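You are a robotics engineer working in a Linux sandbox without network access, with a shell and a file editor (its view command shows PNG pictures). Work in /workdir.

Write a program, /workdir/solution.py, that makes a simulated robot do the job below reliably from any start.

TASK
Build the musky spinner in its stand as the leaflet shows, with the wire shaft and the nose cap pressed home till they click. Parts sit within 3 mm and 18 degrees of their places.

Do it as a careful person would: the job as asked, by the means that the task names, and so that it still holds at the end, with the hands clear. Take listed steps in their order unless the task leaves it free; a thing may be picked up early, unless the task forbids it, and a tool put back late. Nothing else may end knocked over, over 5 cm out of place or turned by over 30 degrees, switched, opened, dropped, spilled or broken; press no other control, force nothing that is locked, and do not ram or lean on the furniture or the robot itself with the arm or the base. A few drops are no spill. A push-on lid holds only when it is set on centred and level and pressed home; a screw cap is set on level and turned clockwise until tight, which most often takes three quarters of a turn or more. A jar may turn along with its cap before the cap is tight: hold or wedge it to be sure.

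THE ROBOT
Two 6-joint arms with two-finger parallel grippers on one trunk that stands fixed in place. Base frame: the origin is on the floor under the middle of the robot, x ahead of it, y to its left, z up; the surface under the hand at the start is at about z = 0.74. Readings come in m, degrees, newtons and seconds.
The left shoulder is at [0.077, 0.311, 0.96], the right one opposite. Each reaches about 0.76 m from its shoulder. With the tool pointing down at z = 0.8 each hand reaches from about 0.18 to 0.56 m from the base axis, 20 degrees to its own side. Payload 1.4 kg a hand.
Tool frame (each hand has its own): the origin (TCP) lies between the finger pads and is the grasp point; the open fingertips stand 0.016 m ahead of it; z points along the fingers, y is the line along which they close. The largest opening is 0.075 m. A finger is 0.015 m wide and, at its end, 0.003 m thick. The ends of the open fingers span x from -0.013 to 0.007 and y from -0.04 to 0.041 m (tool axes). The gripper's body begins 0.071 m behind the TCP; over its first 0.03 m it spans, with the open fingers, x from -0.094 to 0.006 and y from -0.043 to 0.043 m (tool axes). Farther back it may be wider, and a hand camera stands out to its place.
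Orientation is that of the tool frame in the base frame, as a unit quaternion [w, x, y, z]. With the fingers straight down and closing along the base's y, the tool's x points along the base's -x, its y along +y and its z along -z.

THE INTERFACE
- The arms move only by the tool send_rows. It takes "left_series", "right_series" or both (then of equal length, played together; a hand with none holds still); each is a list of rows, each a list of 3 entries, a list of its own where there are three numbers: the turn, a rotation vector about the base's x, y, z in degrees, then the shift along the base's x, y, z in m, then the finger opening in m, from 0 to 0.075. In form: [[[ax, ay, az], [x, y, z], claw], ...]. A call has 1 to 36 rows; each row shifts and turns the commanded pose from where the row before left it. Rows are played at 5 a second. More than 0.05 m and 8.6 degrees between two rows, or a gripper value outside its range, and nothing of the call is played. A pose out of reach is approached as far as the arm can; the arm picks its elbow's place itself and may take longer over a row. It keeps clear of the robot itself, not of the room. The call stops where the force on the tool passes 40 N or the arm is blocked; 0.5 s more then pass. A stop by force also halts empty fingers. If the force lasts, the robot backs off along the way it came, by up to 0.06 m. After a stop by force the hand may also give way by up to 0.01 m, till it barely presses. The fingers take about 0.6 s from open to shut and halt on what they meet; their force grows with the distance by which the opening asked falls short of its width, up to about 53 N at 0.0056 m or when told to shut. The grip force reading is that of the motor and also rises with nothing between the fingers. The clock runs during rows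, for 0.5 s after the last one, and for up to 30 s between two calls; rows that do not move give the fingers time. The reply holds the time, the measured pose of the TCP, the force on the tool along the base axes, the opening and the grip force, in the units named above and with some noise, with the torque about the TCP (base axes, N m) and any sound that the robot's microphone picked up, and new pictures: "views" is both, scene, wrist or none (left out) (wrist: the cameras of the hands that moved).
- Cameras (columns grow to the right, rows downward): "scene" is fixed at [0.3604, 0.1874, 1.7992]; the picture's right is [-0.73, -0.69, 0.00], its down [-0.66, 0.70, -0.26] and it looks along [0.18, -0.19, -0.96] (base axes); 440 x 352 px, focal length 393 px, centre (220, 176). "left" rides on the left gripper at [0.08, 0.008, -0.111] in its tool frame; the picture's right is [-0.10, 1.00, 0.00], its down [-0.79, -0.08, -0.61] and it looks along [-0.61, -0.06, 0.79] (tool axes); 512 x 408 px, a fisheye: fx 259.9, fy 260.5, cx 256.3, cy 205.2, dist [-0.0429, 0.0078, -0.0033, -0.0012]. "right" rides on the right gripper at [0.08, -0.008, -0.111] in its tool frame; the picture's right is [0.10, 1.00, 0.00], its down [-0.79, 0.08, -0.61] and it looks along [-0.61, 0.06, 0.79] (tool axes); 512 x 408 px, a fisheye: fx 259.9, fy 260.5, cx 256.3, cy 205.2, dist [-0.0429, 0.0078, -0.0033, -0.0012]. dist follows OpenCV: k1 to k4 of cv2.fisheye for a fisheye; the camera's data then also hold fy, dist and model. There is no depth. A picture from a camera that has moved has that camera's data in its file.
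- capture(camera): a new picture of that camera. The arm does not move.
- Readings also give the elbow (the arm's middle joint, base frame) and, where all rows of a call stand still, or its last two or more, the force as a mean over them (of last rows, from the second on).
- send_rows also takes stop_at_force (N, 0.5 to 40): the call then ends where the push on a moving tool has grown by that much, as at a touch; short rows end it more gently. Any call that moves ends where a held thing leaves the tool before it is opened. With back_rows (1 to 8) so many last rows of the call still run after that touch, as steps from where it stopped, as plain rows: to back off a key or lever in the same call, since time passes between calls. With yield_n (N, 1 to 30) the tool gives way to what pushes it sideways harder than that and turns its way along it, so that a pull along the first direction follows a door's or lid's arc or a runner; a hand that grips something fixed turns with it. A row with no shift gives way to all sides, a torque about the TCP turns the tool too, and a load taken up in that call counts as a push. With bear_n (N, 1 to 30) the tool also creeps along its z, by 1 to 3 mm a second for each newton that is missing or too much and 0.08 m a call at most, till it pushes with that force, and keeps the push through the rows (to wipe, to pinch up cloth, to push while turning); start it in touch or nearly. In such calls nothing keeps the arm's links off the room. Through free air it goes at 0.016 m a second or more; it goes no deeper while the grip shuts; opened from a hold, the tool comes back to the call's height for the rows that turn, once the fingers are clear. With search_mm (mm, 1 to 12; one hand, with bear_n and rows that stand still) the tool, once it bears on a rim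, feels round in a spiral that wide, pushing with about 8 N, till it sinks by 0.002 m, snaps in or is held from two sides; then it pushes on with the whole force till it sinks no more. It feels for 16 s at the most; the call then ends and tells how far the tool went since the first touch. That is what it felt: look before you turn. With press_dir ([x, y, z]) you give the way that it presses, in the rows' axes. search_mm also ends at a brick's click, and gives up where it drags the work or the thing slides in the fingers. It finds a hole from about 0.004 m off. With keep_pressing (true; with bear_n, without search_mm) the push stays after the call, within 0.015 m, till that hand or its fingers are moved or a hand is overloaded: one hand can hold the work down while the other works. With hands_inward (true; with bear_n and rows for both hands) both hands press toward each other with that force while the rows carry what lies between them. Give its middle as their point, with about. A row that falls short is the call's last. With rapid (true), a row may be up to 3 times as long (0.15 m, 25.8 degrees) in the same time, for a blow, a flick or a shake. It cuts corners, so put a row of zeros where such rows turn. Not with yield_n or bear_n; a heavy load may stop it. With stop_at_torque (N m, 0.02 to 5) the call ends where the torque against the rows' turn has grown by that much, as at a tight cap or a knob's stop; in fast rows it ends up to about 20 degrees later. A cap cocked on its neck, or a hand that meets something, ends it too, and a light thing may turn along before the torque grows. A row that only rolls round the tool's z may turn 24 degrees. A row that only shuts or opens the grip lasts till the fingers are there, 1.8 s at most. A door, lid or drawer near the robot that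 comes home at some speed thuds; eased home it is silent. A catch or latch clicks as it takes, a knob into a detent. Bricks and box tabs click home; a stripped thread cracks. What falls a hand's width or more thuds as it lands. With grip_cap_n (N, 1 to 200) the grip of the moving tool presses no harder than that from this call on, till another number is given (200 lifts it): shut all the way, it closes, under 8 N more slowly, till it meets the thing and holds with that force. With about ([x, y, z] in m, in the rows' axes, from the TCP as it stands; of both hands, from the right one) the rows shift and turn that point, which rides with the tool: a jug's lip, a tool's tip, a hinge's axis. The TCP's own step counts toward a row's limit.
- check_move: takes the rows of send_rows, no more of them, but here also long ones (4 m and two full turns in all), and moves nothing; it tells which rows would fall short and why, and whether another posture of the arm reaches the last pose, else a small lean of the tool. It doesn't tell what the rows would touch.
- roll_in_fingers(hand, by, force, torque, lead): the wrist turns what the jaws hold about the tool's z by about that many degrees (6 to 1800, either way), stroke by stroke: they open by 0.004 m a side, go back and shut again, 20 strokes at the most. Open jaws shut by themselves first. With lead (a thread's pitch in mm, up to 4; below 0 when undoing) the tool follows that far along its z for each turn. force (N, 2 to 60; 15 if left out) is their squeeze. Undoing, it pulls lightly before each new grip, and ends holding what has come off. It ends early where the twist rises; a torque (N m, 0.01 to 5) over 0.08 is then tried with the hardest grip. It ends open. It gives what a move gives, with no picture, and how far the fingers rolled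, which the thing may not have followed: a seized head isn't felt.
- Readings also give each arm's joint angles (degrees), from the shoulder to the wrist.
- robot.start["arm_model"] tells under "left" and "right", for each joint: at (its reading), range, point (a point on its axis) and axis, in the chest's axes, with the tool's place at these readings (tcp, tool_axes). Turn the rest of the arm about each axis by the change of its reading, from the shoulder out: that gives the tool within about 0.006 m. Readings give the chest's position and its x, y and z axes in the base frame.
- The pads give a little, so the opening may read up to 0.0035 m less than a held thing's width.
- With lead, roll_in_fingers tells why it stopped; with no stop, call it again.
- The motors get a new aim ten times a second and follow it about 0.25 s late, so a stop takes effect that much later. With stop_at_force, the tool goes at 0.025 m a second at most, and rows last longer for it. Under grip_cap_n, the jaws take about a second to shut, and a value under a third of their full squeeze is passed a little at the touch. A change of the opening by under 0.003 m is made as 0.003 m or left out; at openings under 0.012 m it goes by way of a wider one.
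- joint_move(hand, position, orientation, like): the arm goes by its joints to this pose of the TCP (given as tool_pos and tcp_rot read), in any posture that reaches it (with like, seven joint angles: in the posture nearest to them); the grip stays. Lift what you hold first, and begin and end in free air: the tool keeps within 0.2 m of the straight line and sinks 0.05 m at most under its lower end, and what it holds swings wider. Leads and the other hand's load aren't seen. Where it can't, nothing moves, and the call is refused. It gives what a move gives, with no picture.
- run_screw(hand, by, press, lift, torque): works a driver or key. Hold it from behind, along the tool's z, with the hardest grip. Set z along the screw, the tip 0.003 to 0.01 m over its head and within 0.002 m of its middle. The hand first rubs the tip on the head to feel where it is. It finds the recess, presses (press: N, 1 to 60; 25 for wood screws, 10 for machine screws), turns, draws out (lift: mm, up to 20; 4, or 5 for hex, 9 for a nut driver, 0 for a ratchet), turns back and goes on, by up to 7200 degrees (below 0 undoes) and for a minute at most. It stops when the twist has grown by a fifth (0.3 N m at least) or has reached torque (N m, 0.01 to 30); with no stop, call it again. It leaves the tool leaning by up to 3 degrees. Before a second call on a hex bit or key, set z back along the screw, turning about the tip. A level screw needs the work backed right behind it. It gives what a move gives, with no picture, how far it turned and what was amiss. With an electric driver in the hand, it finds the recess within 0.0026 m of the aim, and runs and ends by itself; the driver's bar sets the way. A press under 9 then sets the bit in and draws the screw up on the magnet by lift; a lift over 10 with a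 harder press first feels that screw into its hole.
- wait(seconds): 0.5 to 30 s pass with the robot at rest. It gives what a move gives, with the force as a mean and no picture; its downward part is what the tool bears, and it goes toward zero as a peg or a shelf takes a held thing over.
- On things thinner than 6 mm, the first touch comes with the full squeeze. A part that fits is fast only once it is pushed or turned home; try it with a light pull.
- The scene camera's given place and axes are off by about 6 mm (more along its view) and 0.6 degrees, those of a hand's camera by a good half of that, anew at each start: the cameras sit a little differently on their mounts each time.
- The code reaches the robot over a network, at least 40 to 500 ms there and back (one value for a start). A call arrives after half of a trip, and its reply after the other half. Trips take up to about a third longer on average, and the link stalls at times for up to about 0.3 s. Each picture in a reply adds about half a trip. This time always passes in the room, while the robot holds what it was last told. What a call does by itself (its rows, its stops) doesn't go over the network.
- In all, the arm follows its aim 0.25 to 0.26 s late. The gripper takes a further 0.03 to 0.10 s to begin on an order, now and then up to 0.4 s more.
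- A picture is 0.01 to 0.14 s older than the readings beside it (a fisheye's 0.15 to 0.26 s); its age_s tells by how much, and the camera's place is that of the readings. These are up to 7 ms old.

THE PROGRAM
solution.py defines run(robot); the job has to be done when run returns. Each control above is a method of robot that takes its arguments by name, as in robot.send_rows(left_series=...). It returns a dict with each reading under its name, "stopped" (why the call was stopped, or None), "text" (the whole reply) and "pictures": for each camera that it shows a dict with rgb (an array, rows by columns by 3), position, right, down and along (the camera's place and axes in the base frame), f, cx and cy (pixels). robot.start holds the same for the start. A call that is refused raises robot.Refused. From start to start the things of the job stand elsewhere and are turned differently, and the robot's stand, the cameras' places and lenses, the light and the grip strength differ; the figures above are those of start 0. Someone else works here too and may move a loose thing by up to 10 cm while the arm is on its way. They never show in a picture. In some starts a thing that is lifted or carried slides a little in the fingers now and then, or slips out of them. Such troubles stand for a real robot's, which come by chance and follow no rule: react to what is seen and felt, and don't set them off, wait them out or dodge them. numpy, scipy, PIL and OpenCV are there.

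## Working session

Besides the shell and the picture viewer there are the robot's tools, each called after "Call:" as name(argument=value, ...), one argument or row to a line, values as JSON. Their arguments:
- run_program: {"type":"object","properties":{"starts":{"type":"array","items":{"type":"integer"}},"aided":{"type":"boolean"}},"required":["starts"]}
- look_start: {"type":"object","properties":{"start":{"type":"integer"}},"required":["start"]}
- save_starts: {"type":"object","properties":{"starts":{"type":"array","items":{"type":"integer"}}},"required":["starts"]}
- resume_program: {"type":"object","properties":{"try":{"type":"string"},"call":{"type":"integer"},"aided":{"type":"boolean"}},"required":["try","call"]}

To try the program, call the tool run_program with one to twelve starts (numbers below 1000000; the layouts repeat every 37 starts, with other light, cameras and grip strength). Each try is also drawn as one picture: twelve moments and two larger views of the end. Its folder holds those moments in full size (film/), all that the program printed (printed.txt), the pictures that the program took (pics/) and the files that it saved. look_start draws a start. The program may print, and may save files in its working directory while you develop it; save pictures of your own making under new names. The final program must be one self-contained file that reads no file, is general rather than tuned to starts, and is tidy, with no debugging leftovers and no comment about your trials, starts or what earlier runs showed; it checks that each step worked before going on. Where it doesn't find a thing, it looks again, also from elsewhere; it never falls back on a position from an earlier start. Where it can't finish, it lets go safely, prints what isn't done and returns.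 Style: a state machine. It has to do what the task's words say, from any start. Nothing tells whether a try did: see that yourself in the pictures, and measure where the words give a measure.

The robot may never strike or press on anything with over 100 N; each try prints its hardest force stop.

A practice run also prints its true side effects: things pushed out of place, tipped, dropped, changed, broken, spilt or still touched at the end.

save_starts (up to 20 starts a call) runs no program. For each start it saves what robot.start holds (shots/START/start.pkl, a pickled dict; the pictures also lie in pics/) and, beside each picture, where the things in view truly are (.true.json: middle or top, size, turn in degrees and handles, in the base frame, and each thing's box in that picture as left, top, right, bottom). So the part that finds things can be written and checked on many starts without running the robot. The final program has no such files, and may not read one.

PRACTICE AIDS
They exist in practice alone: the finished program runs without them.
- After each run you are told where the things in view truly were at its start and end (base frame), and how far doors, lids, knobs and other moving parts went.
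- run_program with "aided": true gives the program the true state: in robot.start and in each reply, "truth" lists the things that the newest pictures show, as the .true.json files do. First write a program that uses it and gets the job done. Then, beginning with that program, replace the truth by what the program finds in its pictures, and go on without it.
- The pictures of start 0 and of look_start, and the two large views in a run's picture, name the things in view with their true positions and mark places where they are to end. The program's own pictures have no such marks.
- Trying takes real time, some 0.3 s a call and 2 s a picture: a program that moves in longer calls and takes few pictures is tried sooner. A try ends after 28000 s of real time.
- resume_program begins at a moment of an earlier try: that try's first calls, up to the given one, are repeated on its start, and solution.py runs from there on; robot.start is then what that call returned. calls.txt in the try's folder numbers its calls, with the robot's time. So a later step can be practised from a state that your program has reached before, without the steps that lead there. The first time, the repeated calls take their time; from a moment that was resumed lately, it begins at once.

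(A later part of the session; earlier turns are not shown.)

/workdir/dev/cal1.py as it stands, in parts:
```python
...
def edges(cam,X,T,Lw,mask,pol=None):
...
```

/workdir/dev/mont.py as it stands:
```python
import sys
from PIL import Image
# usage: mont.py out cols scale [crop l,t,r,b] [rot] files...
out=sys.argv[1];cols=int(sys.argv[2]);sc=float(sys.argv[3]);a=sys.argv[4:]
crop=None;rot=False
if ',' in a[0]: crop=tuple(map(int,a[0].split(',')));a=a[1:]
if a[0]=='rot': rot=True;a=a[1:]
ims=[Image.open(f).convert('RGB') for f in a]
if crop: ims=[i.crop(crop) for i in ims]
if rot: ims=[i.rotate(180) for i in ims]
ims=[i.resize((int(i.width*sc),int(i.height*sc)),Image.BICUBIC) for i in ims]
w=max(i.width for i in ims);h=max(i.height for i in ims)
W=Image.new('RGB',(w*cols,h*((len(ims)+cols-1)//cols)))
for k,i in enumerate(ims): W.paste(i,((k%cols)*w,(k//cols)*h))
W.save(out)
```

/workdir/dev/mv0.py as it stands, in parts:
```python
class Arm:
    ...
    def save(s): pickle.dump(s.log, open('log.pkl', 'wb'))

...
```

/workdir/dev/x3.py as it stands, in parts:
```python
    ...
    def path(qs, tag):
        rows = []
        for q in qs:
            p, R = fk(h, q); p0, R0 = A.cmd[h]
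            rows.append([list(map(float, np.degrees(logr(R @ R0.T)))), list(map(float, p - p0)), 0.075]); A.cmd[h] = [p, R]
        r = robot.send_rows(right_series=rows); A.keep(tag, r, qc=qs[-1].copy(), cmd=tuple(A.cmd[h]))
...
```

View /tmp/m.png

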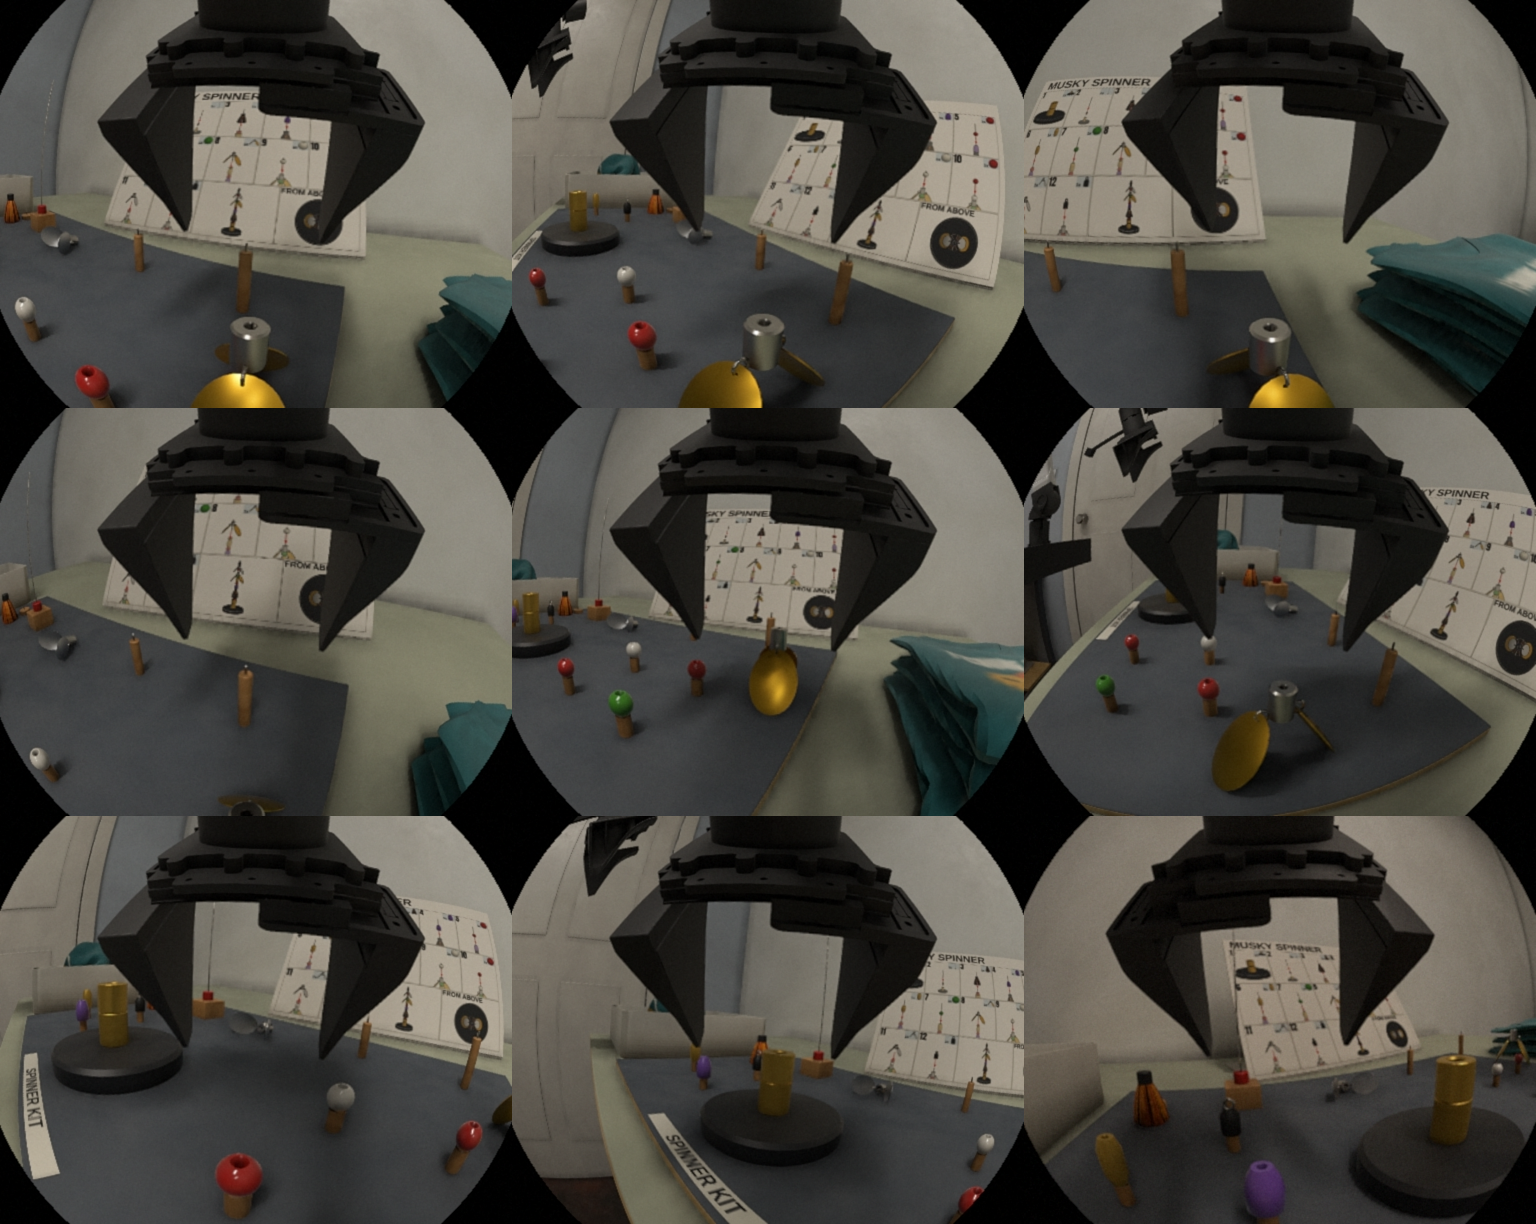

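View /tmp/m2.png

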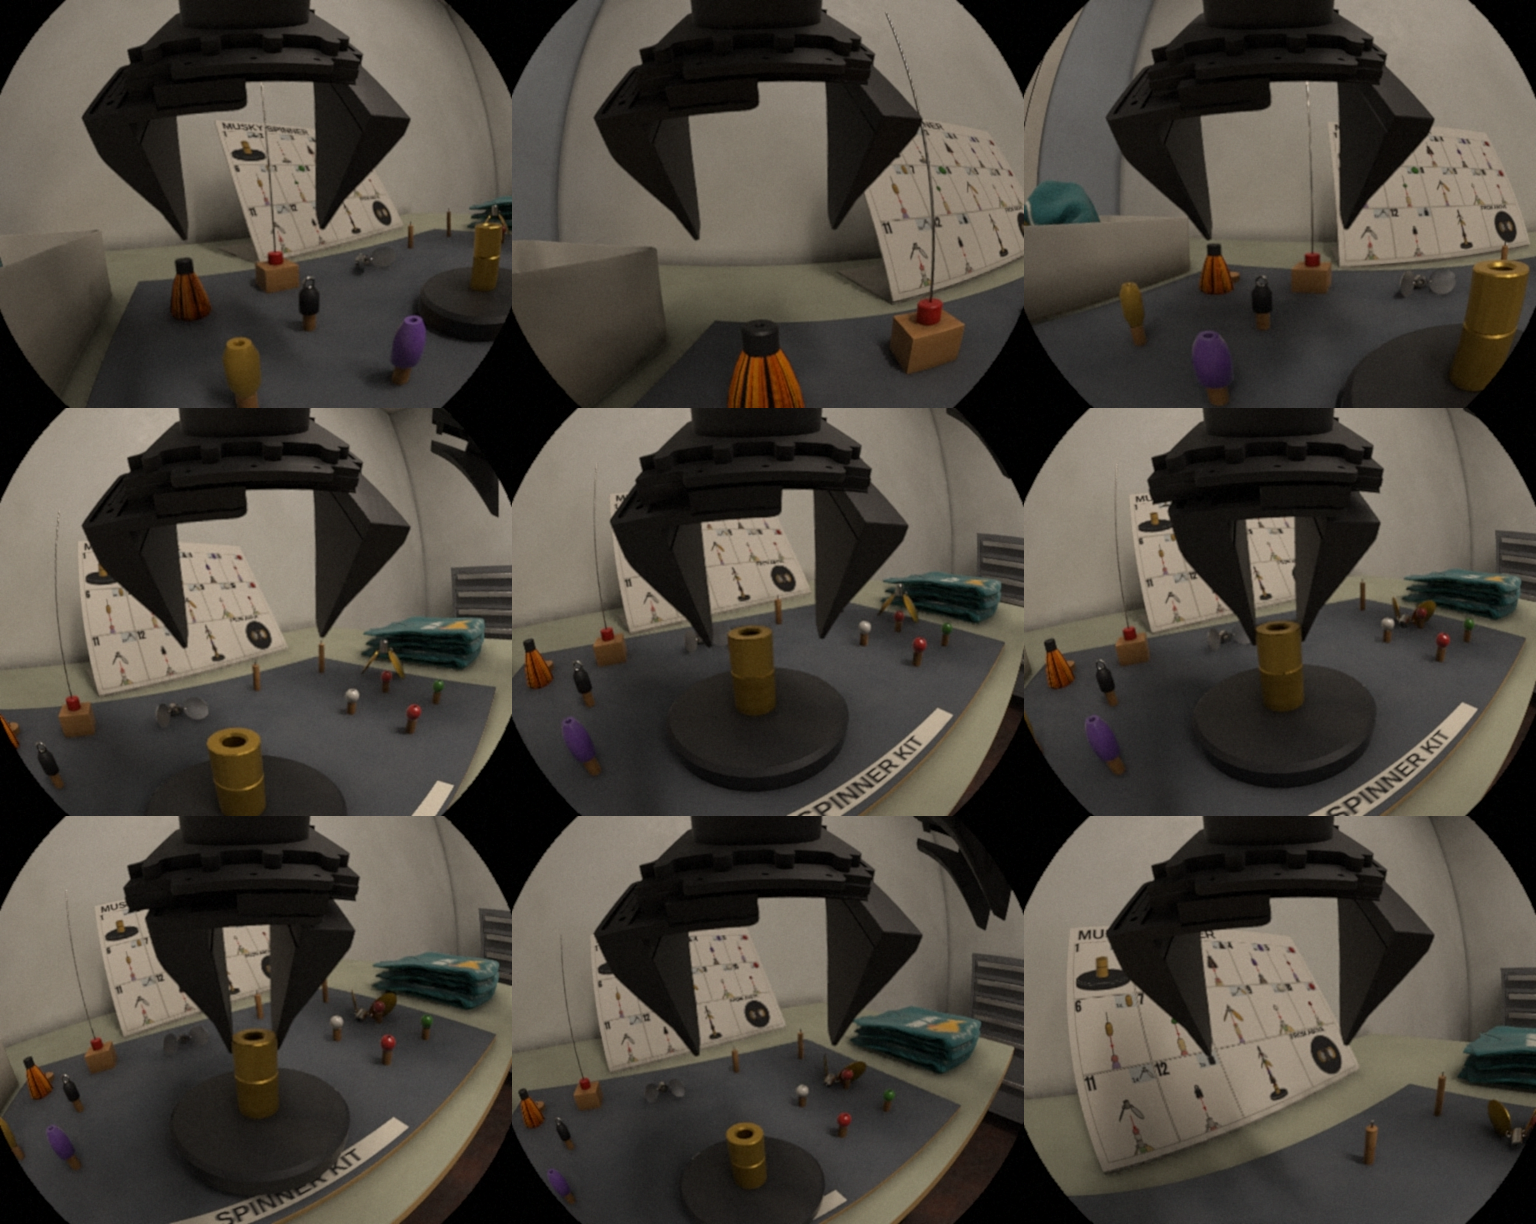

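```bash
cd /workdir; python -c "
from PIL import Image
import numpy as np
def f(k,box,s):
    im=np.array(Image.open(f'/tmp/v/{k:02d}.png').rotate(180).crop(box)).astype(float)/255
    im=(np.clip(im*2.2,0,1)**0.7*255).astype(np.uint8)
    return Image.fromarray(im).resize(((box[2]-box[0])*s,(box[3]-box[1])*s),Image.BICUBIC)
W=Image.new('RGB',(1560,1400))
W.paste(f(5,(200,60,460,290),3),(0,0));W.paste(f(1,(170,60,430,290),3),(780,0));W.paste(f(0,(130,20,390,250),3),(0,700));W.paste(f(3,(150,30,410,260),3),(780,700));W.save('/tmp/m.png')"; cat dev/cal1.py dev/cal2.py
```

```text
from vis0 import *
import kitgeo,itertools
LM={'g':('green',-.1,-.2,.769,.007),'r1':('red',-.1,-.13,.769,.007),'r2':('red',-.03,-.2,.769,.007),'w':('white',-.03,-.13,.769,.007),'p':('purple',-.09,.13,.774,.008),'c':('red',.09,.125,.781,.008)}
def board(st):
    d=kitgeo.things(st%37);P=[];Q=[]
    for n,xy in (('bullet weight',(-.09,.13)),('brass body',(-.07,.2)),('nose cap',(-.01,.14)),('wire shaft',(.09,.125))):
        for t in d:
            if t['name']==n:P.append(xy);Q.append(t['centre'][:2]);yaw=t['yaw']
    P=np.array(P);Q=np.array(Q);a=np.radians(yaw+90);R=rv([0,0,a])[:2,:2];c=(Q-P@R.T).mean(0)
    B=np.array([LM[k][1:3] for k in ('g','r1','r2','w')])
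    for t in d:
        if t['name']=='glass bead':
            i=np.argmin(np.linalg.norm(B@R.T+c-t['centre'][:2],axis=1));P=np.vstack([P,B[i]]);Q=np.vstack([Q,t['centre'][:2]])
    Pc=P-P.mean(0);Qc=Q-Q.mean(0);a=np.arctan2((Pc[:,0]*Qc[:,1]-Pc[:,1]*Qc[:,0]).sum(),(Pc*Qc).sum());R=rv([0,0,a]);c=Q.mean(0)-R[:2,:2]@P.mean(0)
    return R,np.r_[c,0]
def gripmask(L,h):
    l=[l for l in L if l['tag']=='fing' and l['hand']==h][0];g=l['r']['pictures'][h]['rgb'].astype(float).mean(2)
    m=(g<62);m[:150]=0;yy,xx=np.mgrid[:408,:512];m|=(yy>300)&(xx>120)&(xx<400);m|=np.hypot(xx-256,yy-205)>255
    return cv2.dilate(m.astype(np.uint8),np.ones((9,9),np.uint8))>0
def edges(cam,X,T,Lw,mask,pol=None):
    uv=cam.proj(X);t=cam.proj(X+T*1e-4)-uv;t/=np.linalg.norm(t,axis=1,keepdims=True);n=np.c_[t[:,1],-t[:,0]]
    s=np.arange(-Lw-1,Lw+1.01,.5);P=uv[:,None]+n[:,None]*s[None,:,None]
    ok=(P[...,0]>1)&(P[...,0]<510)&(P[...,1]>1)&(P[...,1]<406);ok&=samp(mask.astype(np.float32),P)<.1;ok=ok.all(1)
    I=samp(cam.img,P);G=I[:,3:]-I[:,:-3];sm=s[:-3]+.75
    g=np.linalg.norm(G,axis=2) if pol is None else np.maximum(0,G@pol)
    i=np.clip(np.argmax(g,1),1,g.shape[1]-2);k=np.arange(len(g));a,b,c=g[k,i-1],g[k,i],g[k,i+1]
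    d=sm[i]+.25*(a-c)/np.minimum(a-2*b+c,-1e-6);ok&=(b>8)&(b>=a)&(b>=c)
    return uv+n*d[:,None],n,ok
def register(cam,RB,cB,mask):
    cam.img=cv2.GaussianBlur(cam.rgb.astype(np.float32),(0,0),.6)
    W={k:RB@np.array(v[1:4])+cB for k,v in LM.items()};bl=blobs(cam.rgb);p0,R0=cam.p.copy(),cam.R.copy()
    pairs=[(k,b) for k in LM for b in bl if b[0]==LM[k][0] and np.linalg.norm(cam.proj(W[k])-b[1])<60]
    best=(0,None)
    for (k1,b1),(k2,b2) in itertools.combinations(pairs,2):
        if k1==k2 or b1 is b2: continue
        a=np.array([W[k1]-p0,W[k2]-p0]);a/=np.linalg.norm(a,axis=1,keepdims=True);r=Rot.align_vectors(a,cam.ray(np.array([b1[1],b2[1]])))[0]
        if r.magnitude()>.25: continue
        inl=[(k,b) for k,b in pairs if np.linalg.norm(cam.proj(W[k],p0,r.as_matrix()@R0)-b[1])<9];sc=len({k for k,b in inl})-r.magnitude()
        if sc>best[0]:best=(sc,r,inl)
    if best[0]<1.5: return None
    pose=lambda x:(p0+x[:3],rv(x[3:])@R0)
    x=np.r_[0,0,0,best[1].as_rotvec()];inl=best[2]
    x=least_squares(lambda x:np.r_[np.concatenate([(cam.proj(W[k],*pose(x))-b[1])/1.5 for k,b in inl]),x[:3]/.01,x[3:]/.1],x,loss='soft_l1').x
    for Lw in (12,6,3,2):
        cam.p,cam.R=pose(x);Xs=[];U=[];N=[];w=[]
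        C=np.array([[-.17,-.28],[.17,-.28],[.17,.28],[-.17,.28]])
        for i in range(4):
            a,b=C[i],C[(i+1)%4];t=np.linspace(.02,.98,60)[:,None];X=np.c_[a+(b-a)*t,np.full(60,.749)];T=np.tile(RB@np.r_[b-a,0],(60,1))
            out=RB@np.r_[(b-a)[1],-(b-a)[0],0];X=X@RB.T+cB
            if (cam.p-X[0])@out>0: X[:,2]=.740
            u,n,ok=edges(cam,X,T,Lw,mask,np.array([0,1.,0]) if 0 else None);Xs.append(X[ok]);U.append(u[ok]);N.append(n[ok]);w+=[.5 if X[0,2]>.745 else .15]*ok.sum()
        if Lw<7:
          for k in ('g','r1','r2','w'):
            v=W[k]-cam.p;v/=np.linalg.norm(v);e1=np.cross(v,[0,0,1]);e1/=np.linalg.norm(e1);e2=np.cross(e1,v);a=np.radians(np.r_[-45:50:10,135:230:10])[:,None]
            X=W[k]+.007*(np.cos(a)*e1+np.sin(a)*e2);T=-np.sin(a)*e1+np.cos(a)*e2
            u,n,ok=edges(cam,X,T,min(Lw,3),mask);Xs.append(X[ok]);U.append(u[ok]);N.append(n[ok]);w+=[1]*ok.sum()
        Xs,U,N,w=np.vstack(Xs),np.vstack(U),np.vstack(N),np.array(w)
        f=lambda x:np.r_[((cam.proj(Xs,*pose(x))-U)*N).sum(1)*w/(.05*Lw+.1),np.concatenate([(cam.proj(W[k],*pose(x))-b[1])/2 for k,b in inl]),x[:3]/.02,x[3:]/.2]
        S=least_squares(f,x,loss='cauchy');x=S.x
    cam.p,cam.R=pose(x);res=((cam.proj(Xs)-U)*N).sum(1);good=np.abs(res)<1
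    return dict(x=x,X=Xs[good],U=U[good],N=N[good],w=w[good],sd=np.sqrt(np.diag(np.linalg.inv(S.jac.T@S.jac))),rms=np.median(np.abs(res)))
if __name__=='__main__':
  out=[]
  for st in (0,5,7):
    L=pickle.load(open(f'/workdir/runs/008_start{st}/log.pkl','rb'));RB,cB=board(st)
    M={h:gripmask(L,h) for h in ('left','right')}
    for l in L:
        if l['tag'] not in ('cal','hys'): continue
        h=l['hand'];cam=Cam(l['r']['pictures'][h]);p0,R0=cam.p.copy(),cam.R.copy();o=register(cam,RB,cB,M[h])
        if o is None: continue
        q=qfine(l['r'],h);pt,Rt=fk(h,q)
        if st==0: print(st,h[0],l['tag'],np.round(np.degrees(q)),o['x'][:3]*1000,np.degrees(R0.T@o['x'][3:]),len(o['X']),'%.2f %.2f'%(o['rms'],o['sd'][:3].max()*1000))
        cam.img=None;cam.rgb=None
        out.append(dict(st=st,h=h,tag=l['tag'],q=q,cam=cam,p0=p0,R0=R0,F=l['r'][h+'_wrist_force'],**o))
  pickle.dump(out,open('/workdir/dev/cal1.pkl','wb'))
from cal1 import *
import sys
def grav(h,q):
    p,R,ps,ax=fk(h,q,True)
    m=[(1.5,(ps[1]+ps[2])/2,1),(1.0,(ps[2]+ps[3])/2,2),(.45,(ps[3]+ps[4])/2,3),(.4,(ps[4]+ps[5])/2,4),(.6,p+R@[-.04,0,-.09],5)]
    return np.array([sum(mm*np.cross(c-ps[j],[0,0,-9.81])@ax[j] for mm,c,k in m if k>=j) for j in range(6)])
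def measure(cam,RB,cB,mask,Lw):
    W={k:RB@np.array(v[1:4])+cB for k,v in LM.items()};Xs=[];U=[];N=[];w=[];kind=[]
    C=np.array([[-.17,-.28],[.17,-.28],[.17,.28],[-.17,.28]])
    for i in range(4):
        a,b=C[i],C[(i+1)%4];t=np.linspace(.02,.98,40)[:,None];X=np.c_[a+(b-a)*t,np.full(40,.749)];T=np.tile(RB@np.r_[b-a,0],(40,1))
        out=RB@np.r_[(b-a)[1],-(b-a)[0],0];X=X@RB.T+cB;side=(cam.p-X[0])@out>0
        if side: continue
        u,n,ok=edges(cam,X,T,Lw,mask);Xs.append(X[ok]);U.append(u[ok]);N.append(n[ok]);w+=[.5]*ok.sum();kind+=[i]*ok.sum()
    for k in ('g','r1','r2','w'):
        v=W[k]-cam.p;v/=np.linalg.norm(v);e1=np.cross(v,[0,0,1]);e1/=np.linalg.norm(e1);e2=np.cross(e1,v);a=np.radians(np.r_[-45:50:15,135:230:15])[:,None]
        X=W[k]+.007*(np.cos(a)*e1+np.sin(a)*e2);T=-np.sin(a)*e1+np.cos(a)*e2
        u,n,ok=edges(cam,X,T,min(Lw,3),mask);Xs.append(X[ok]);U.append(u[ok]);N.append(n[ok]);w+=[1]*ok.sum();kind+=[4]*ok.sum()
    return np.vstack(Xs),np.vstack(U),np.vstack(N),np.array(w),np.array(kind)
def campose(h,x,v,extra=np.zeros(6)):
    t=v['tau'];dq=x[:6]+x[12:18]*t+x[18:24]*np.tanh(t/np.array([1,.3,.3,.05,.05,.01]))+extra
    p,R=fk(h,v['q']+dq);pr,Rr=v['fk']
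    return p+R@(Rr.T@(v['p0']-pr)+x[6:9]),R@rv(x[9:12])@Rr.T@v['R0']
if __name__=='__main__':
  O=pickle.load(open('cal1.pkl','rb'));res={}
  for st in (0,5,7):
    L=pickle.load(open(f'/workdir/runs/008_start{st}/log.pkl','rb'));RB,cB=board(st)
    for h in ('right','left'):
        mask=gripmask(L,h);V=[]
        for l in L:
            if l['tag'] in ('cal','hys') and l['hand']==h:
                cam=Cam(l['r']['pictures'][h]);cam.img=cv2.GaussianBlur(cam.rgb.astype(np.float32),(0,0),.6);q=qfine(l['r'],h)
                V.append(dict(cam=cam,q=q,tau=grav(h,q),fk=fk(h,q),p0=cam.p.copy(),R0=cam.R.copy(),tag=l['tag']))
        sig=np.r_[[.04]*6,[.003]*3,[.006]*3,1e-6,.003,.003,.01,.01,.03,1e-6,.005,.005,.005,.005,.005]
        G=[o for o in O if o['st']==st and o['h']==h and o['rms']<.2]
        for o in G: o.update(tau=grav(h,o['q']),fk=fk(h,o['q']))
        def f0(x):
            r=[]
            for o in G:
                p,R=campose(h,x,o);r+=[(p-o['cam'].p)/.002,logr(R@o['cam'].R.T)/.005]
            return np.concatenate(r+[x/sig])
        x=least_squares(f0,np.zeros(24),loss='cauchy',x_scale=sig).x
        for Lw in (6,3,2):
            for v in V:
                v['cam'].p,v['cam'].R=campose(h,x,v);v['m']=measure(v['cam'],RB,cB,mask,Lw)
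            def rr(v,x,e=np.zeros(6)):
                X,U,N,w,k=v['m'];return ((v['cam'].proj(X,*campose(h,x,v,e))-U)*N).sum(1)*w
            x=least_squares(lambda x:np.concatenate([rr(v,x)/(.15*Lw) for v in V]+[x/sig]),x,loss='cauchy',x_scale=sig,max_nfev=12).x
        print(st,h,'off',np.degrees(x[:6]),'mount',x[6:9]*1000,np.degrees(x[9:12]),'\n   comp',np.degrees(x[13:18]),'lash',np.degrees(x[19:24]))
        E=[]
        for v in V:
            r0=np.median(np.abs(rr(v,x)));e=least_squares(lambda e:np.r_[rr(v,x,e)/.2,e/.004],np.zeros(6),loss='cauchy').x
            dp=fk(h,v['q']+e)[0]-v['fk'][0];E.append(np.r_[np.degrees(e),dp*1000,r0,np.median(np.abs(rr(v,x,e)))])
        E=np.array(E);np.set_printoptions(precision=2);print('   sd',E.std(0)[:9],'px',E.mean(0)[9:]);print('   hys dp',E[-4:,6:9].ravel())
        for k in range(5):
            print('   kind',k,'%.2f'%np.median(np.concatenate([(rr(v,x)/v['m'][3])[v['m'][4]==k] for v in V]+[[0]])),end='')
        print()
        res[st,h]=x
  pickle.dump(res,open('cal2.pkl','wb'))
```

View /tmp/m.png

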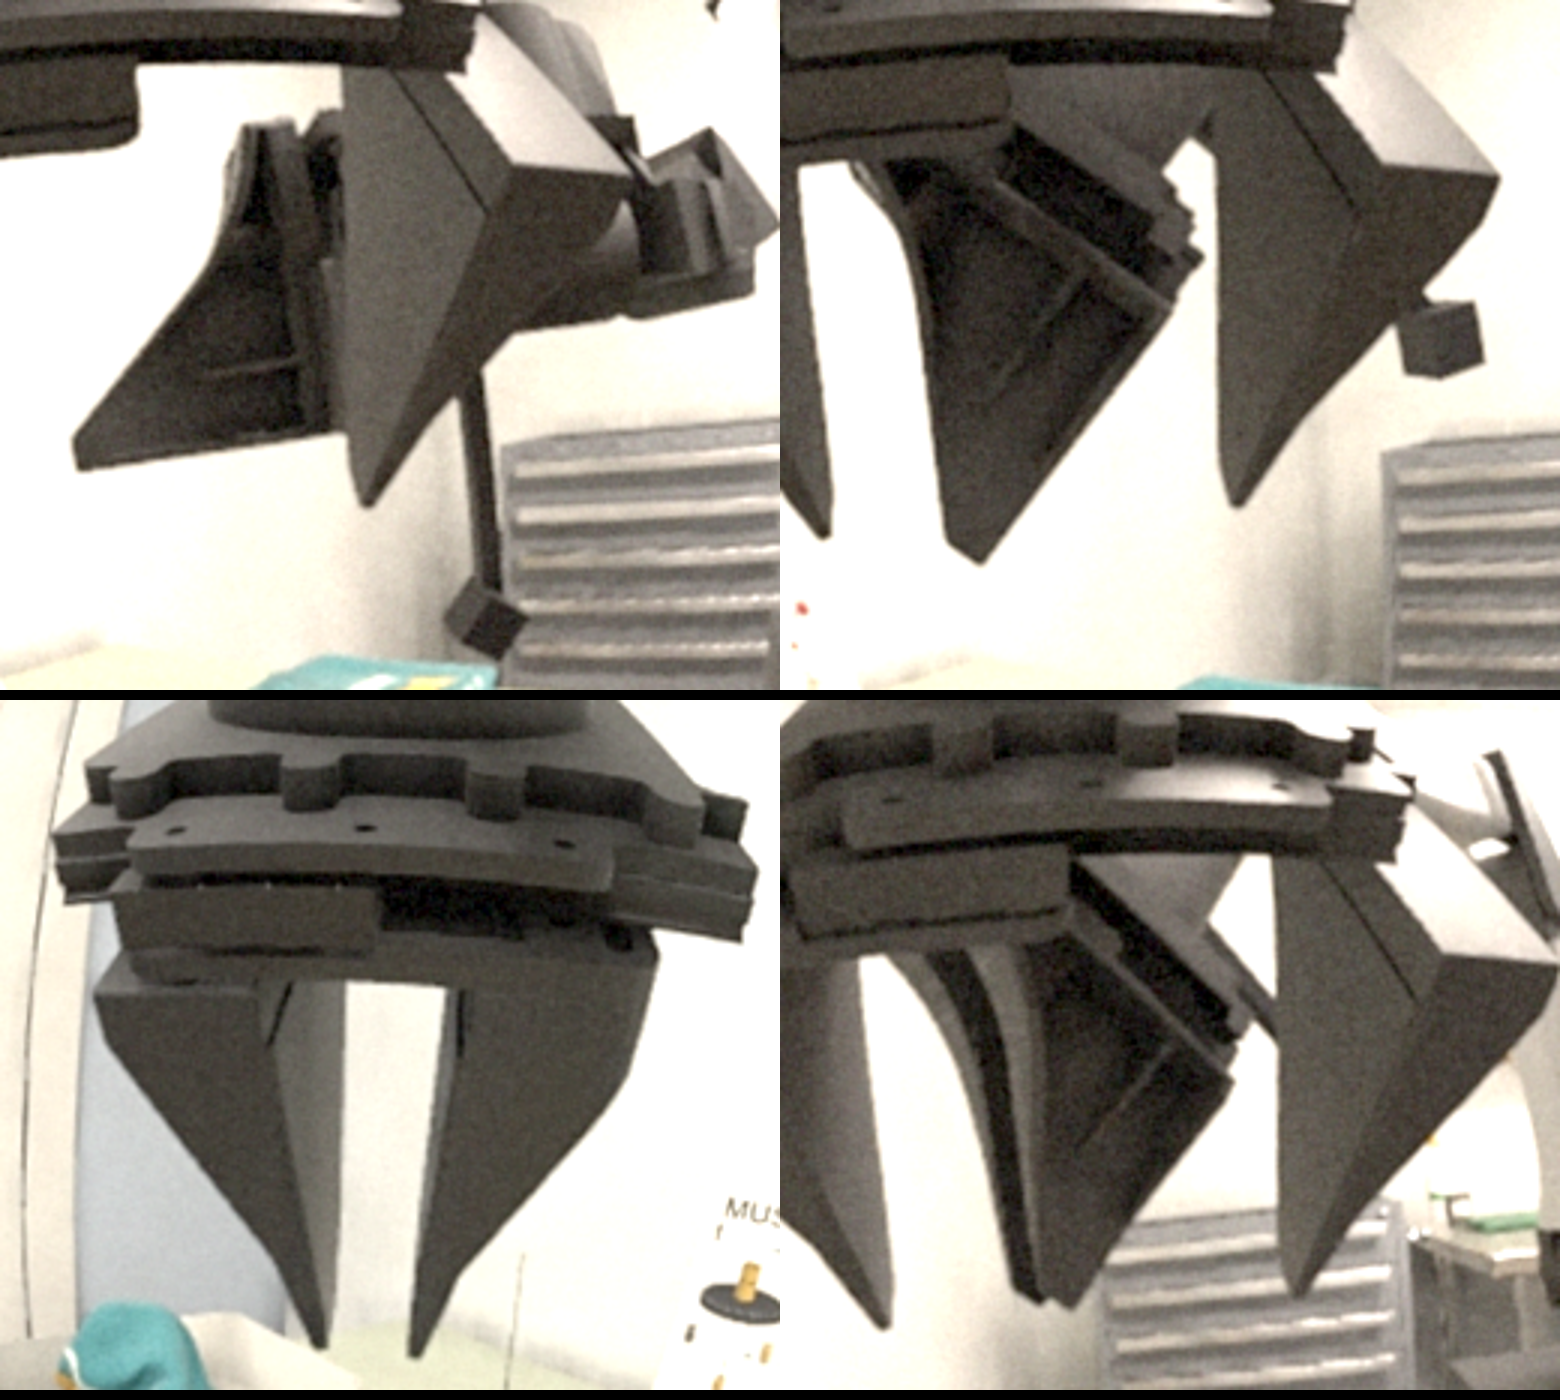

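```bash
mkdir -p /workdir/src; cd /workdir
cat > src/a_geom.py <<'E'
"""Builds a musky spinner on its stand with two arms and their hand cameras."""
import itertools
import math

import cv2
import numpy as np
from scipy.optimize import least_squares
from scipy.spatial.transform import Rotation

cv2.setNumThreads(1)
MM = 1e-3
DEG = math.pi / 180
UP = np.array([0.0, 0.0, 1.0])


# ---------------------------------------------------------------- geometry

def unit(v):
    v = np.asarray(v, float)
    return v / (np.linalg.norm(v, axis=-1, keepdims=True) + 1e-12)


def cross(a, b):
    a, b = np.asarray(a, float), np.asarray(b, float)
    return a[..., [1, 2, 0]] * b[..., [2, 0, 1]] - a[..., [2, 0, 1]] * b[..., [1, 2, 0]]


def rot(v):
    """Rotation matrix of a rotation vector."""
    return cv2.Rodrigues(np.array(v, float))[0]


def rotvec(R):
    """Rotation vector of a rotation matrix."""
    v = 0.5 * np.array([R[2, 1] - R[1, 2], R[0, 2] - R[2, 0], R[1, 0] - R[0, 1]])
    s, c = math.sqrt(v @ v), 0.5 * (R[0, 0] + R[1, 1] + R[2, 2] - 1)
    if c < -0.9:
        return Rotation.from_matrix(R).as_rotvec()
    return v * (math.atan2(s, c) / s) if s > 1e-9 else v


def pose(p=(0, 0, 0), R=None):
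    T = np.eye(4)
    T[:3, 3] = p
    if R is not None:
        T[:3, :3] = R
    return T


def inverse(T):
    return pose(-T[:3, :3].T @ T[:3, 3], T[:3, :3].T)


def apply(T, X):
    return np.asarray(X, float) @ T[:3, :3].T + T[:3, 3]


def shifted(T, d):
    return pose(T[:3, 3] + d, T[:3, :3])


def nudged(T, d):
    """T shifted by d[:3] and turned about its own origin by d[3:], both in world axes."""
    return pose(T[:3, 3] + d[:3], rot(d[3:]) @ T[:3, :3])


def difference(A, B):
    """The nudge that takes pose B to pose A."""
    return np.concatenate([A[:3, 3] - B[:3, 3], rotvec(A[:3, :3] @ B[:3, :3].T)])


def yawed(angle):
    return rot([0, 0, angle])


def yaw_of(v):
    return math.atan2(v[1], v[0])


def wrap(angle, period=2 * math.pi):
    return (angle + period / 2) % period - period / 2


def angle_between(a, b):
    return math.acos(np.clip(unit(a) @ unit(b), -1, 1))


def turn_onto(a, b):
    """The smallest rotation that takes direction a to direction b."""
    return rot(unit(cross(a, b)) * angle_between(a, b))


def tool_axes(heading, pitch, roll=0.0):
    """Fingers leaning from straight down toward the heading by the pitch; the camera is behind."""
    return yawed(heading) @ rot([0, -pitch, 0]) @ np.diag([-1.0, 1.0, -1.0]) @ yawed(roll)


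class Chain:
    """Kinematics of one arm."""
    REST = np.radians([0, 0, 90, 0, 90, 0])
    LOW = np.radians([-140, -60, 20, -84, 6, -114])
    HIGH = np.radians([165, 114, 171, 84, 174, 114])

    def __init__(self, side):
        y = 0.3 * side
        self.side = side
        self.points = np.array([[.06, y, .96], [.08, y, .96], [.08, y, 1.224],
                                [.325, y, 1.284], [.399, y, 1.3235], [.4343, y, 1.284]])
        self.axes = np.array([[0, 0, -side], [0, 1, 0], [0, 1, 0],
                              [0, 1, 0], [0, 0, side], [-side, 0, 0]], float)
        self.tool = pose([.5654, y, 1.24], [[0, 0, 1], [0, 1, 0], [-1, 0, 0]])

    def links(self, q):
        """The tool's pose, a point on each joint's axis, and the axes."""
        R, t = np.eye(3), np.zeros(3)
        points, axes = np.empty((6, 3)), np.empty((6, 3))
        for j in range(6):
            points[j], axes[j] = R @ self.points[j] + t, R @ self.axes[j]
            R = R @ rot(self.axes[j] * (q[j] - self.REST[j]))
            t = points[j] - R @ self.points[j]
        return pose(t, R) @ self.tool, points, axes

    def forward(self, q):
        return self.links(q)[0]

    def jacobian(self, q):
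        T, points, axes = self.links(q)
        return T, np.vstack([cross(axes, T[:3, 3] - points).T, axes.T])

    def bearing(self, p):
        """Heading from the shoulder to a point."""
        return yaw_of(np.asarray(p)[:2] - self.points[0, :2])

    def solve(self, T, q=None, slack=0.0):
        """Joint angles that put the tool at T, or None."""
        if q is None:
            q = np.array([-self.side * self.bearing(T[:3, 3]), .5, 1.6, .6, 1.57, 0])
        weight = np.array([1, 1, 1, .2, .2, .2])
        last = np.inf
        for step in range(40):
            now, J = self.jacobian(q)
            error, J = difference(T, now) * weight, J * weight[:, None]
            size = math.sqrt(error @ error)
            if size < 1e-5:
                return q
            if step > 8 and size > 0.97 * last:
                break
            last = size
            d = np.linalg.solve(J.T @ J + 1e-5 * np.eye(6), J.T @ error)
            q = np.clip(q + d * min(1, 0.5 / np.abs(d).max()), self.LOW - slack, self.HIGH + slack)
        return None
E
cat > src/c_vision.py <<'E'


# ---------------------------------------------------------------- fitting shapes to pictures

class Frame:
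    """A pose that a fit may change. spread: how far, as shifts and turns in the given axes."""

    def __init__(self, T, spread=(0,) * 6, axes=None):
        self.T = np.array(T, float)
        self.loosen(spread, axes)

    def loosen(self, spread, axes=None):
        self.prior = self.T.copy()
        basis = np.kron(np.eye(2), np.eye(3) if axes is None else axes) * np.asarray(spread, float)
        self.basis = basis[:, np.asarray(spread) > 0]
        self.x = np.zeros(self.basis.shape[1])
        self.information = np.eye(len(self.x))
        return self

    def step(self, dx):
        self.x = self.x + dx
        self.T = nudged(self.prior, self.basis @ self.x)

    @property
    def p(self):
        return self.T[:3, 3]


class Body(Frame):
    """A rigid thing made of convex pieces."""

    def __init__(self, pieces, T, spread=(0,) * 6, axes=None, weight=1.0):
        super().__init__(T, spread, axes)
        self.pieces, self.weight = pieces, weight


class View(Frame):
    """A fisheye picture and the pose of its camera."""

    def __init__(self, picture, T, spread=(0,) * 6):
        super().__init__(T, spread)
        self.focal = np.array([picture['f'], picture.get('fy', picture['f'])], float)
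        self.centre = np.array([picture['cx'], picture['cy']], float)
        self.lens = picture['dist']
        rgb = np.asarray(picture['rgb'], np.float32)
        rgb = rgb * (100 / np.percentile(rgb[::4, ::4].mean(2), 75))
        self.image = cv2.GaussianBlur(rgb, (0, 0), 0.6)
        self.height, self.width = rgb.shape[:2]
        step = np.linalg.norm(self.image[40:-40:3, 92:-90:3] - self.image[40:-40:3, 90:-92:3], axis=2)
        self.grain = max(1.0, float(np.median(step)))
        self.own = []
        self.tensor = None

    def bend(self, angle):
        a, k = np.minimum(angle, 1.3) ** 2, self.lens
        return 1 + a * (k[0] + a * (k[1] + a * (k[2] + a * k[3])))

    def pixels(self, Y):
        """Pixels of points given in the camera's frame."""
        r = np.hypot(Y[..., 0], Y[..., 1]) + 1e-12
        angle = np.arctan2(r, Y[..., 2])
        return Y[..., :2] * (angle * self.bend(angle) / r)[..., None] * self.focal + self.centre

    def project(self, X):
        return self.pixels((np.asarray(X, float) - self.p) @ self.T[:3, :3])

    def directions(self, uv):
        """Directions of pixels in the camera's frame."""
        x = (np.asarray(uv, float) - self.centre) / self.focal
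        r = np.hypot(x[..., 0], x[..., 1]) + 1e-12
        angle = r
        for _ in range(6):
            angle = r / self.bend(angle)
        return np.concatenate([x * (np.sin(angle) / r)[..., None], np.cos(angle)[..., None]], -1)

    def rays(self, uv):
        return self.directions(uv) @ self.T[:3, :3].T

    def inside(self, uv, margin=3):
        d = uv - self.centre
        return ((uv[..., 0] > margin) & (uv[..., 0] < self.width - 1 - margin)
                & (uv[..., 1] > margin) & (uv[..., 1] < self.height - 1 - margin)
                & (np.hypot(d[..., 0], d[..., 1]) < 0.96 * self.focal[0] - margin))

    def sample(self, uv, image=None):
        image = self.image if image is None else image
        grid = np.asarray(uv, np.float32)
        flat = grid.reshape(-1, grid.shape[-2], 2)
        out = cv2.remap(image, flat, None, cv2.INTER_LINEAR, borderMode=cv2.BORDER_REPLICATE)
        return out.reshape(grid.shape[:-1] + image.shape[2:])

    def edge_support(self, uv, normal):
        """From 0 to 1: how clearly the picture has an edge with that normal at these pixels."""
        if self.tensor is None:
            gx, gy = (cv2.Sobel(self.image, cv2.CV_32F, i, 1 - i, scale=0.25) for i in (1, 0))
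            self.tensor = np.dstack([(gx * gx).sum(2), (gx * gy).sum(2), (gy * gy).sum(2)])
        J = self.sample(uv, self.tensor)
        nx, ny = normal[..., 0], normal[..., 1]
        across = J[..., 0] * nx * nx + 2 * J[..., 1] * nx * ny + J[..., 2] * ny * ny
        strength = np.sqrt(np.maximum(0, across - 2 * (J[..., 0] + J[..., 2] - across)))
        return strength / (strength + 5 * self.grain)


class Outline:
    """Points along the silhouette of one piece in one view."""

    def __init__(self, view, body, piece, spacing):
        self.body, self.piece = body, piece
        M = inverse(view.T) @ body.T
        Y = apply(M, piece.points)
        middle = Y.mean(0)
        self.X = np.zeros((0, 3))
        if Y[:, 2].max() < 0.01:
            return
        if piece.kind == 'solid':
            along = unit(middle)
            first = unit(cross(along, [0.3, 1.0, 0.1]))
            flat = Y @ np.array([first, cross(along, first)]).T / np.maximum(Y @ along, 1e-3)[:, None]
            order = cv2.convexHull(flat.astype(np.float32), returnPoints=False)[:, 0]
            order = np.append(order, order[0])
        else:
            order = np.arange(len(Y))
        corners, rays = piece.points[order], unit(Y[order])
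        length = np.append(0, np.cumsum(np.linalg.norm(np.diff(rays, axis=0), axis=1))) * view.focal[0]
        count = int(np.clip(length[-1] / spacing, 6, 120))
        s = (np.arange(2 * count + 1) / (2 * count)) * length[-1]
        X = np.column_stack([np.interp(s, length, corners[:, i]) for i in range(3)])
        Y = apply(M, X)
        uv = view.pixels(Y)
        tangent = unit(uv[2::2] - uv[:-2:2])
        self.polygon, self.X, self.uv = uv, X[1::2], uv[1::2]
        self.depth, self.distance = np.linalg.norm(Y[1::2], axis=1), np.linalg.norm(middle)
        self.normal = np.column_stack([tangent[:, 1], -tangent[:, 0]])
        self.usable = view.inside(self.uv) & (piece.kind == 'solid' or Y[1::2, 2] > 0.01)
        if piece.zone is not None:
            self.usable &= piece.zone(self.X)

    def covers(self, uv, margin):
        """Which pixels lie within the margin of this silhouette."""
        low, high = self.polygon.min(0) - margin, self.polygon.max(0) + margin
        near = np.flatnonzero(((uv > low) & (uv < high)).all(1))
        out = np.zeros(len(uv), bool)
        polygon = self.polygon.astype(np.float32)
        out[near] = [cv2.pointPolygonTest(polygon, p, True) > -margin for p in uv[near].tolist()]
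        return out


def outlines(view, bodies, spacing=2.5):
    """The silhouettes of the bodies, with the hidden stretches marked as not usable."""
    found = [Outline(view, body, piece, spacing) for body in bodies + view.own for piece in body.pieces]
    found = [o for o in found if len(o.X) and view.inside(o.uv, -30).any()]
    solids = [o for o in found if o.piece.kind == 'solid']
    for o in found:
        o.usable &= o.body.weight > 0 and o.piece.colour is not None
        for other in solids:
            if other is o or not o.usable.any():
                continue
            alike = other.piece.colour in (o.piece.colour, None) and other.body is o.body
            rivals = np.flatnonzero(o.usable & (alike | (o.depth > other.distance - other.piece.bulge)))
            if len(rivals):
                o.usable[rivals[other.covers(o.uv[rivals], 1.5)]] = False
    return [o for o in found if o.usable.any()]


def ridge_profile(profile):
    """How much each sample differs from both its neighbours 3 pixels away (samples every half pixel)."""
    before, after = profile[:, 6:-6] - profile[:, :-12], profile[:, 6:-6] - profile[:, 12:]
    return np.maximum(0, np.linalg.norm(before + after, axis=2) - np.linalg.norm(before - after, axis=2)) / 2


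def find_edges(view, o, reach):
    """For each usable point of an outline: the offset of the nearest clear edge, and its strength."""
    uv, normal = o.uv[o.usable], o.normal[o.usable]
    pad = 3.0 if o.piece.kind == 'wire' else 0.75
    s = np.arange(-reach - 0.5 - pad, reach + 0.51 + pad, 0.5)
    points = uv[:, None] + normal[:, None] * s[:, None]
    along = 0.7 * normal[:, None, ::-1] * [1, -1]
    profile = (view.sample(points + along) + view.sample(points - along)) / 2
    if o.piece.kind == 'wire':
        strength, s = ridge_profile(profile), s[6:-6]
    else:
        strength, s = np.linalg.norm(profile[:, 3:] - profile[:, :-3], axis=2), s[:-3] + 0.75
    a, b, c = strength[:, :-2], strength[:, 1:-1], strength[:, 2:]
    score = ((b >= a) & (b > c)) * b / (b + 6 * view.grain) * np.exp(-0.5 * (s[1:-1] / (0.8 * reach)) ** 2)
    rows, best = np.arange(len(uv)), score.argmax(1)
    a, b, c = a[rows, best], b[rows, best], c[rows, best]
    offset = s[1:-1][best] + 0.25 * (a - c) / np.minimum(a - 2 * b + c, -1e-6)
    clear = (score[rows, best] > 0) * np.clip(b / view.grain / 2.5 - 0.6, 0, 1)
    return np.clip(offset, -reach - 1, reach + 1), clear


def fit(views, bodies, reaches=(5, 3, 2, 1.5)):
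    """Moves the loose views and bodies till the silhouettes lie on the pictures' edges.

    Sets body.seen: for each view, the numbers of outline points that are in sight and that match."""
    frames = [f for f in views + bodies + [b for v in views for b in v.own] if len(f.x)]
    ends = np.cumsum([0] + [len(f.x) for f in frames])
    slot = {id(f): slice(a, b) for f, a, b in zip(frames, ends, ends[1:])}
    for reach in reaches:
        planes = []
        for view in views:
            for o in outlines(view, bodies):
                offset, clear = find_edges(view, o, reach)
                normal = o.normal[o.usable]
                uv = o.uv[o.usable] + normal * offset[:, None]
                plane = unit(cross(view.directions(uv), view.directions(uv + normal[:, ::-1] * [1, -1])))
                planes.append((view, o.body, o.X[o.usable], plane, clear))
        scale = max(0.45, 0.3 * reach)
        for _ in range(3):
            H = np.eye(ends[-1])
            g = np.concatenate([f.x for f in frames] + [[]])
            for body in bodies + [b for v in views for b in v.own]:
                body.seen = np.zeros((len(views), 2))
            for view, body, X, plane, clear in planes:
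                W = apply(body.T, X)
                arm = W - view.p
                slope = plane @ view.T[:3, :3].T * (view.focal[0] / np.linalg.norm(arm, axis=1))[:, None]
                miss = (slope * arm).sum(1)
                body.seen[views.index(view)] += len(X), (clear * (np.abs(miss) < 1)).sum()
                weight = body.weight * clear / (1 + (miss / scale) ** 2) ** 2 / (2 * scale) ** 2
                J = np.zeros((len(X), ends[-1]))
                if len(body.x):
                    J[:, slot[id(body)]] = np.hstack([slope, cross(W - body.p, slope)]) @ body.basis
                if len(view.x):
                    J[:, slot[id(view)]] = -np.hstack([slope, cross(arm, slope)]) @ view.basis
                H += J.T @ (J * weight[:, None])
                g += J.T @ (weight * miss)
            if not frames:
                return
            dx = -np.linalg.solve(H, g)
            for f in frames:
                f.step(dx[slot[id(f)]])
    covariance = np.linalg.inv(H)
    for f in frames:
        f.information = np.linalg.inv(covariance[slot[id(f)], slot[id(f)]])


def match(body, view=slice(None)):
    """The share of a fitted body's visible outline that lies on edges."""
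    total, good = body.seen[view].reshape(-1, 2).sum(0)
    return good / max(total, 12)
E
cat > src/b_shapes.py <<'E'


# ---------------------------------------------------------------- shapes (sizes in mm)

class Piece:
    """A convex solid given by points on it, or a wire or an edge given by points along it.

    A piece without a colour only hides others. zone tells which points of its outline can be trusted."""

    def __init__(self, points, colour, kind='solid', zone=None):
        self.points = np.asarray(points, float) * MM
        self.colour, self.kind, self.zone = colour, kind, zone
        self.bulge = 0.25 * np.ptp(self.points, axis=0).min()


def turned(profile, colour, at=(0, 0), sides=24, zone=None):
    """A solid of revolution about z; the profile lists (radius, height)."""
    a = np.arange(sides) * 2 * math.pi / sides
    grow = 2 / (1 + math.cos(math.pi / sides))
    rings = [np.column_stack([at[0] + grow * r * np.cos(a), at[1] + grow * r * np.sin(a), np.full(sides, z)])
             for r, z in profile]
    return Piece(np.vstack(rings), colour, zone=zone)


def box(x, y, z, colour):
    return Piece(list(itertools.product(x, y, z)), colour)
E
cat > build.sh <<'E'
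#!/bin/bash
# usage: build.sh [extra files]  -> solution.py
cd /workdir; cat src/[a-y]_*.py "$@" > solution.py; python -m py_compile solution.py
E
chmod +x build.sh
cat > dev/lib.py <<'E'
import glob,pickle,sys,os
sys.path.insert(0,'/workdir/dev')
for _f in sorted(glob.glob('/workdir/src/[a-y]_*.py')): exec(compile(open(_f).read(),_f,'exec'))
np.set_printoptions(precision=2,suppress=True,linewidth=190)
def quat2R(q): return Rotation.from_quat([q[1],q[2],q[3],q[0]]).as_matrix()
def readT(r,h): return pose(r[h+'_tool_pos'],quat2R(r[h+'_tcp_rot']))
def picT(p):
    U,_,V=np.linalg.svd(np.array([p['right'],p['down'],p['along']],float).T);return pose(p['position'],U@V)
def draw(view,bodies,centre=None,half=50,s=4,gain=1.6,flip=True,reach=1.5):
    c=view.centre if centre is None else (view.project(centre) if len(centre)==3 else np.array(centre))
    hx,hy=(half,half) if np.isscalar(half) else half
    x0,y0=int(c[0]-hx),int(c[1]-hy)
    M=np.array([[s,0,-(x0-.5)*s-.5],[0,s,-(y0-.5)*s-.5]],float)
    im=cv2.warpAffine((np.clip(view.image*gain/255,0,1)**.8*255).astype(np.uint8),M,(int(2*hx*s),int(2*hy*s)),flags=cv2.INTER_CUBIC)
    if bodies is not None:
      for o in outlines(view,bodies):
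        off,cl=find_edges(view,o,reach)
        for u,d,k in zip(o.uv[o.usable],off,cl):
            p=(M@np.r_[u,1]*16).astype(int);cv2.circle(im,tuple(map(int,p)),18 if s>2 else 10,(0,255,0) if k>.4 and abs(d)<.7 else (255,0,0) if k>.4 else (0,120,255),-1,cv2.LINE_AA,4)
    return np.ascontiguousarray(im[::-1,::-1]) if flip else im
def sheet(ims,cols,out='/tmp/m.png'):
    h=max(i.shape[0] for i in ims);w=max(i.shape[1] for i in ims);W=np.zeros((h*((len(ims)+cols-1)//cols),w*cols,3),np.uint8)
    for k,i in enumerate(ims): W[(k//cols)*h:(k//cols)*h+i.shape[0],(k%cols)*w:(k%cols)*w+i.shape[1]]=i
    cv2.imwrite(out,W[...,::-1])
E
python -c "
import pickle
L=pickle.load(open('runs/008_start0/log.pkl','rb'))
from PIL import Image
k=0
for e in L:
    if e['tag']=='fing':
        h=e['hand'];print(h,e['r'][h+'_opening']);Image.fromarray(e['r']['pictures'][h]['rgb']).save(f'/tmp/v/f{k}.png');k+=1
print({k:v for k,v in e['r']['pictures'][h].items() if k!='rgb'}); print(e['r'].keys())
"; python dev/mont.py /tmp/m.png 4 1 60,130,450,408 rot /tmp/v/f[0-7].png
```

```text
right 0.075
right 0.0399
right 0.0141
right 0.0
left 0.075
left 0.0399
left 0.0141
left 0.0Traceback (most recent call last):
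  File "<string>", line 9, in <module>
    print({k:v for k,v in e['r']['pictures'][h].items() if k!='rgb'}); print(e['r'].keys())
                          ~~~~~~~~~~~~~~~~~~^^^
KeyError: 'left'
```

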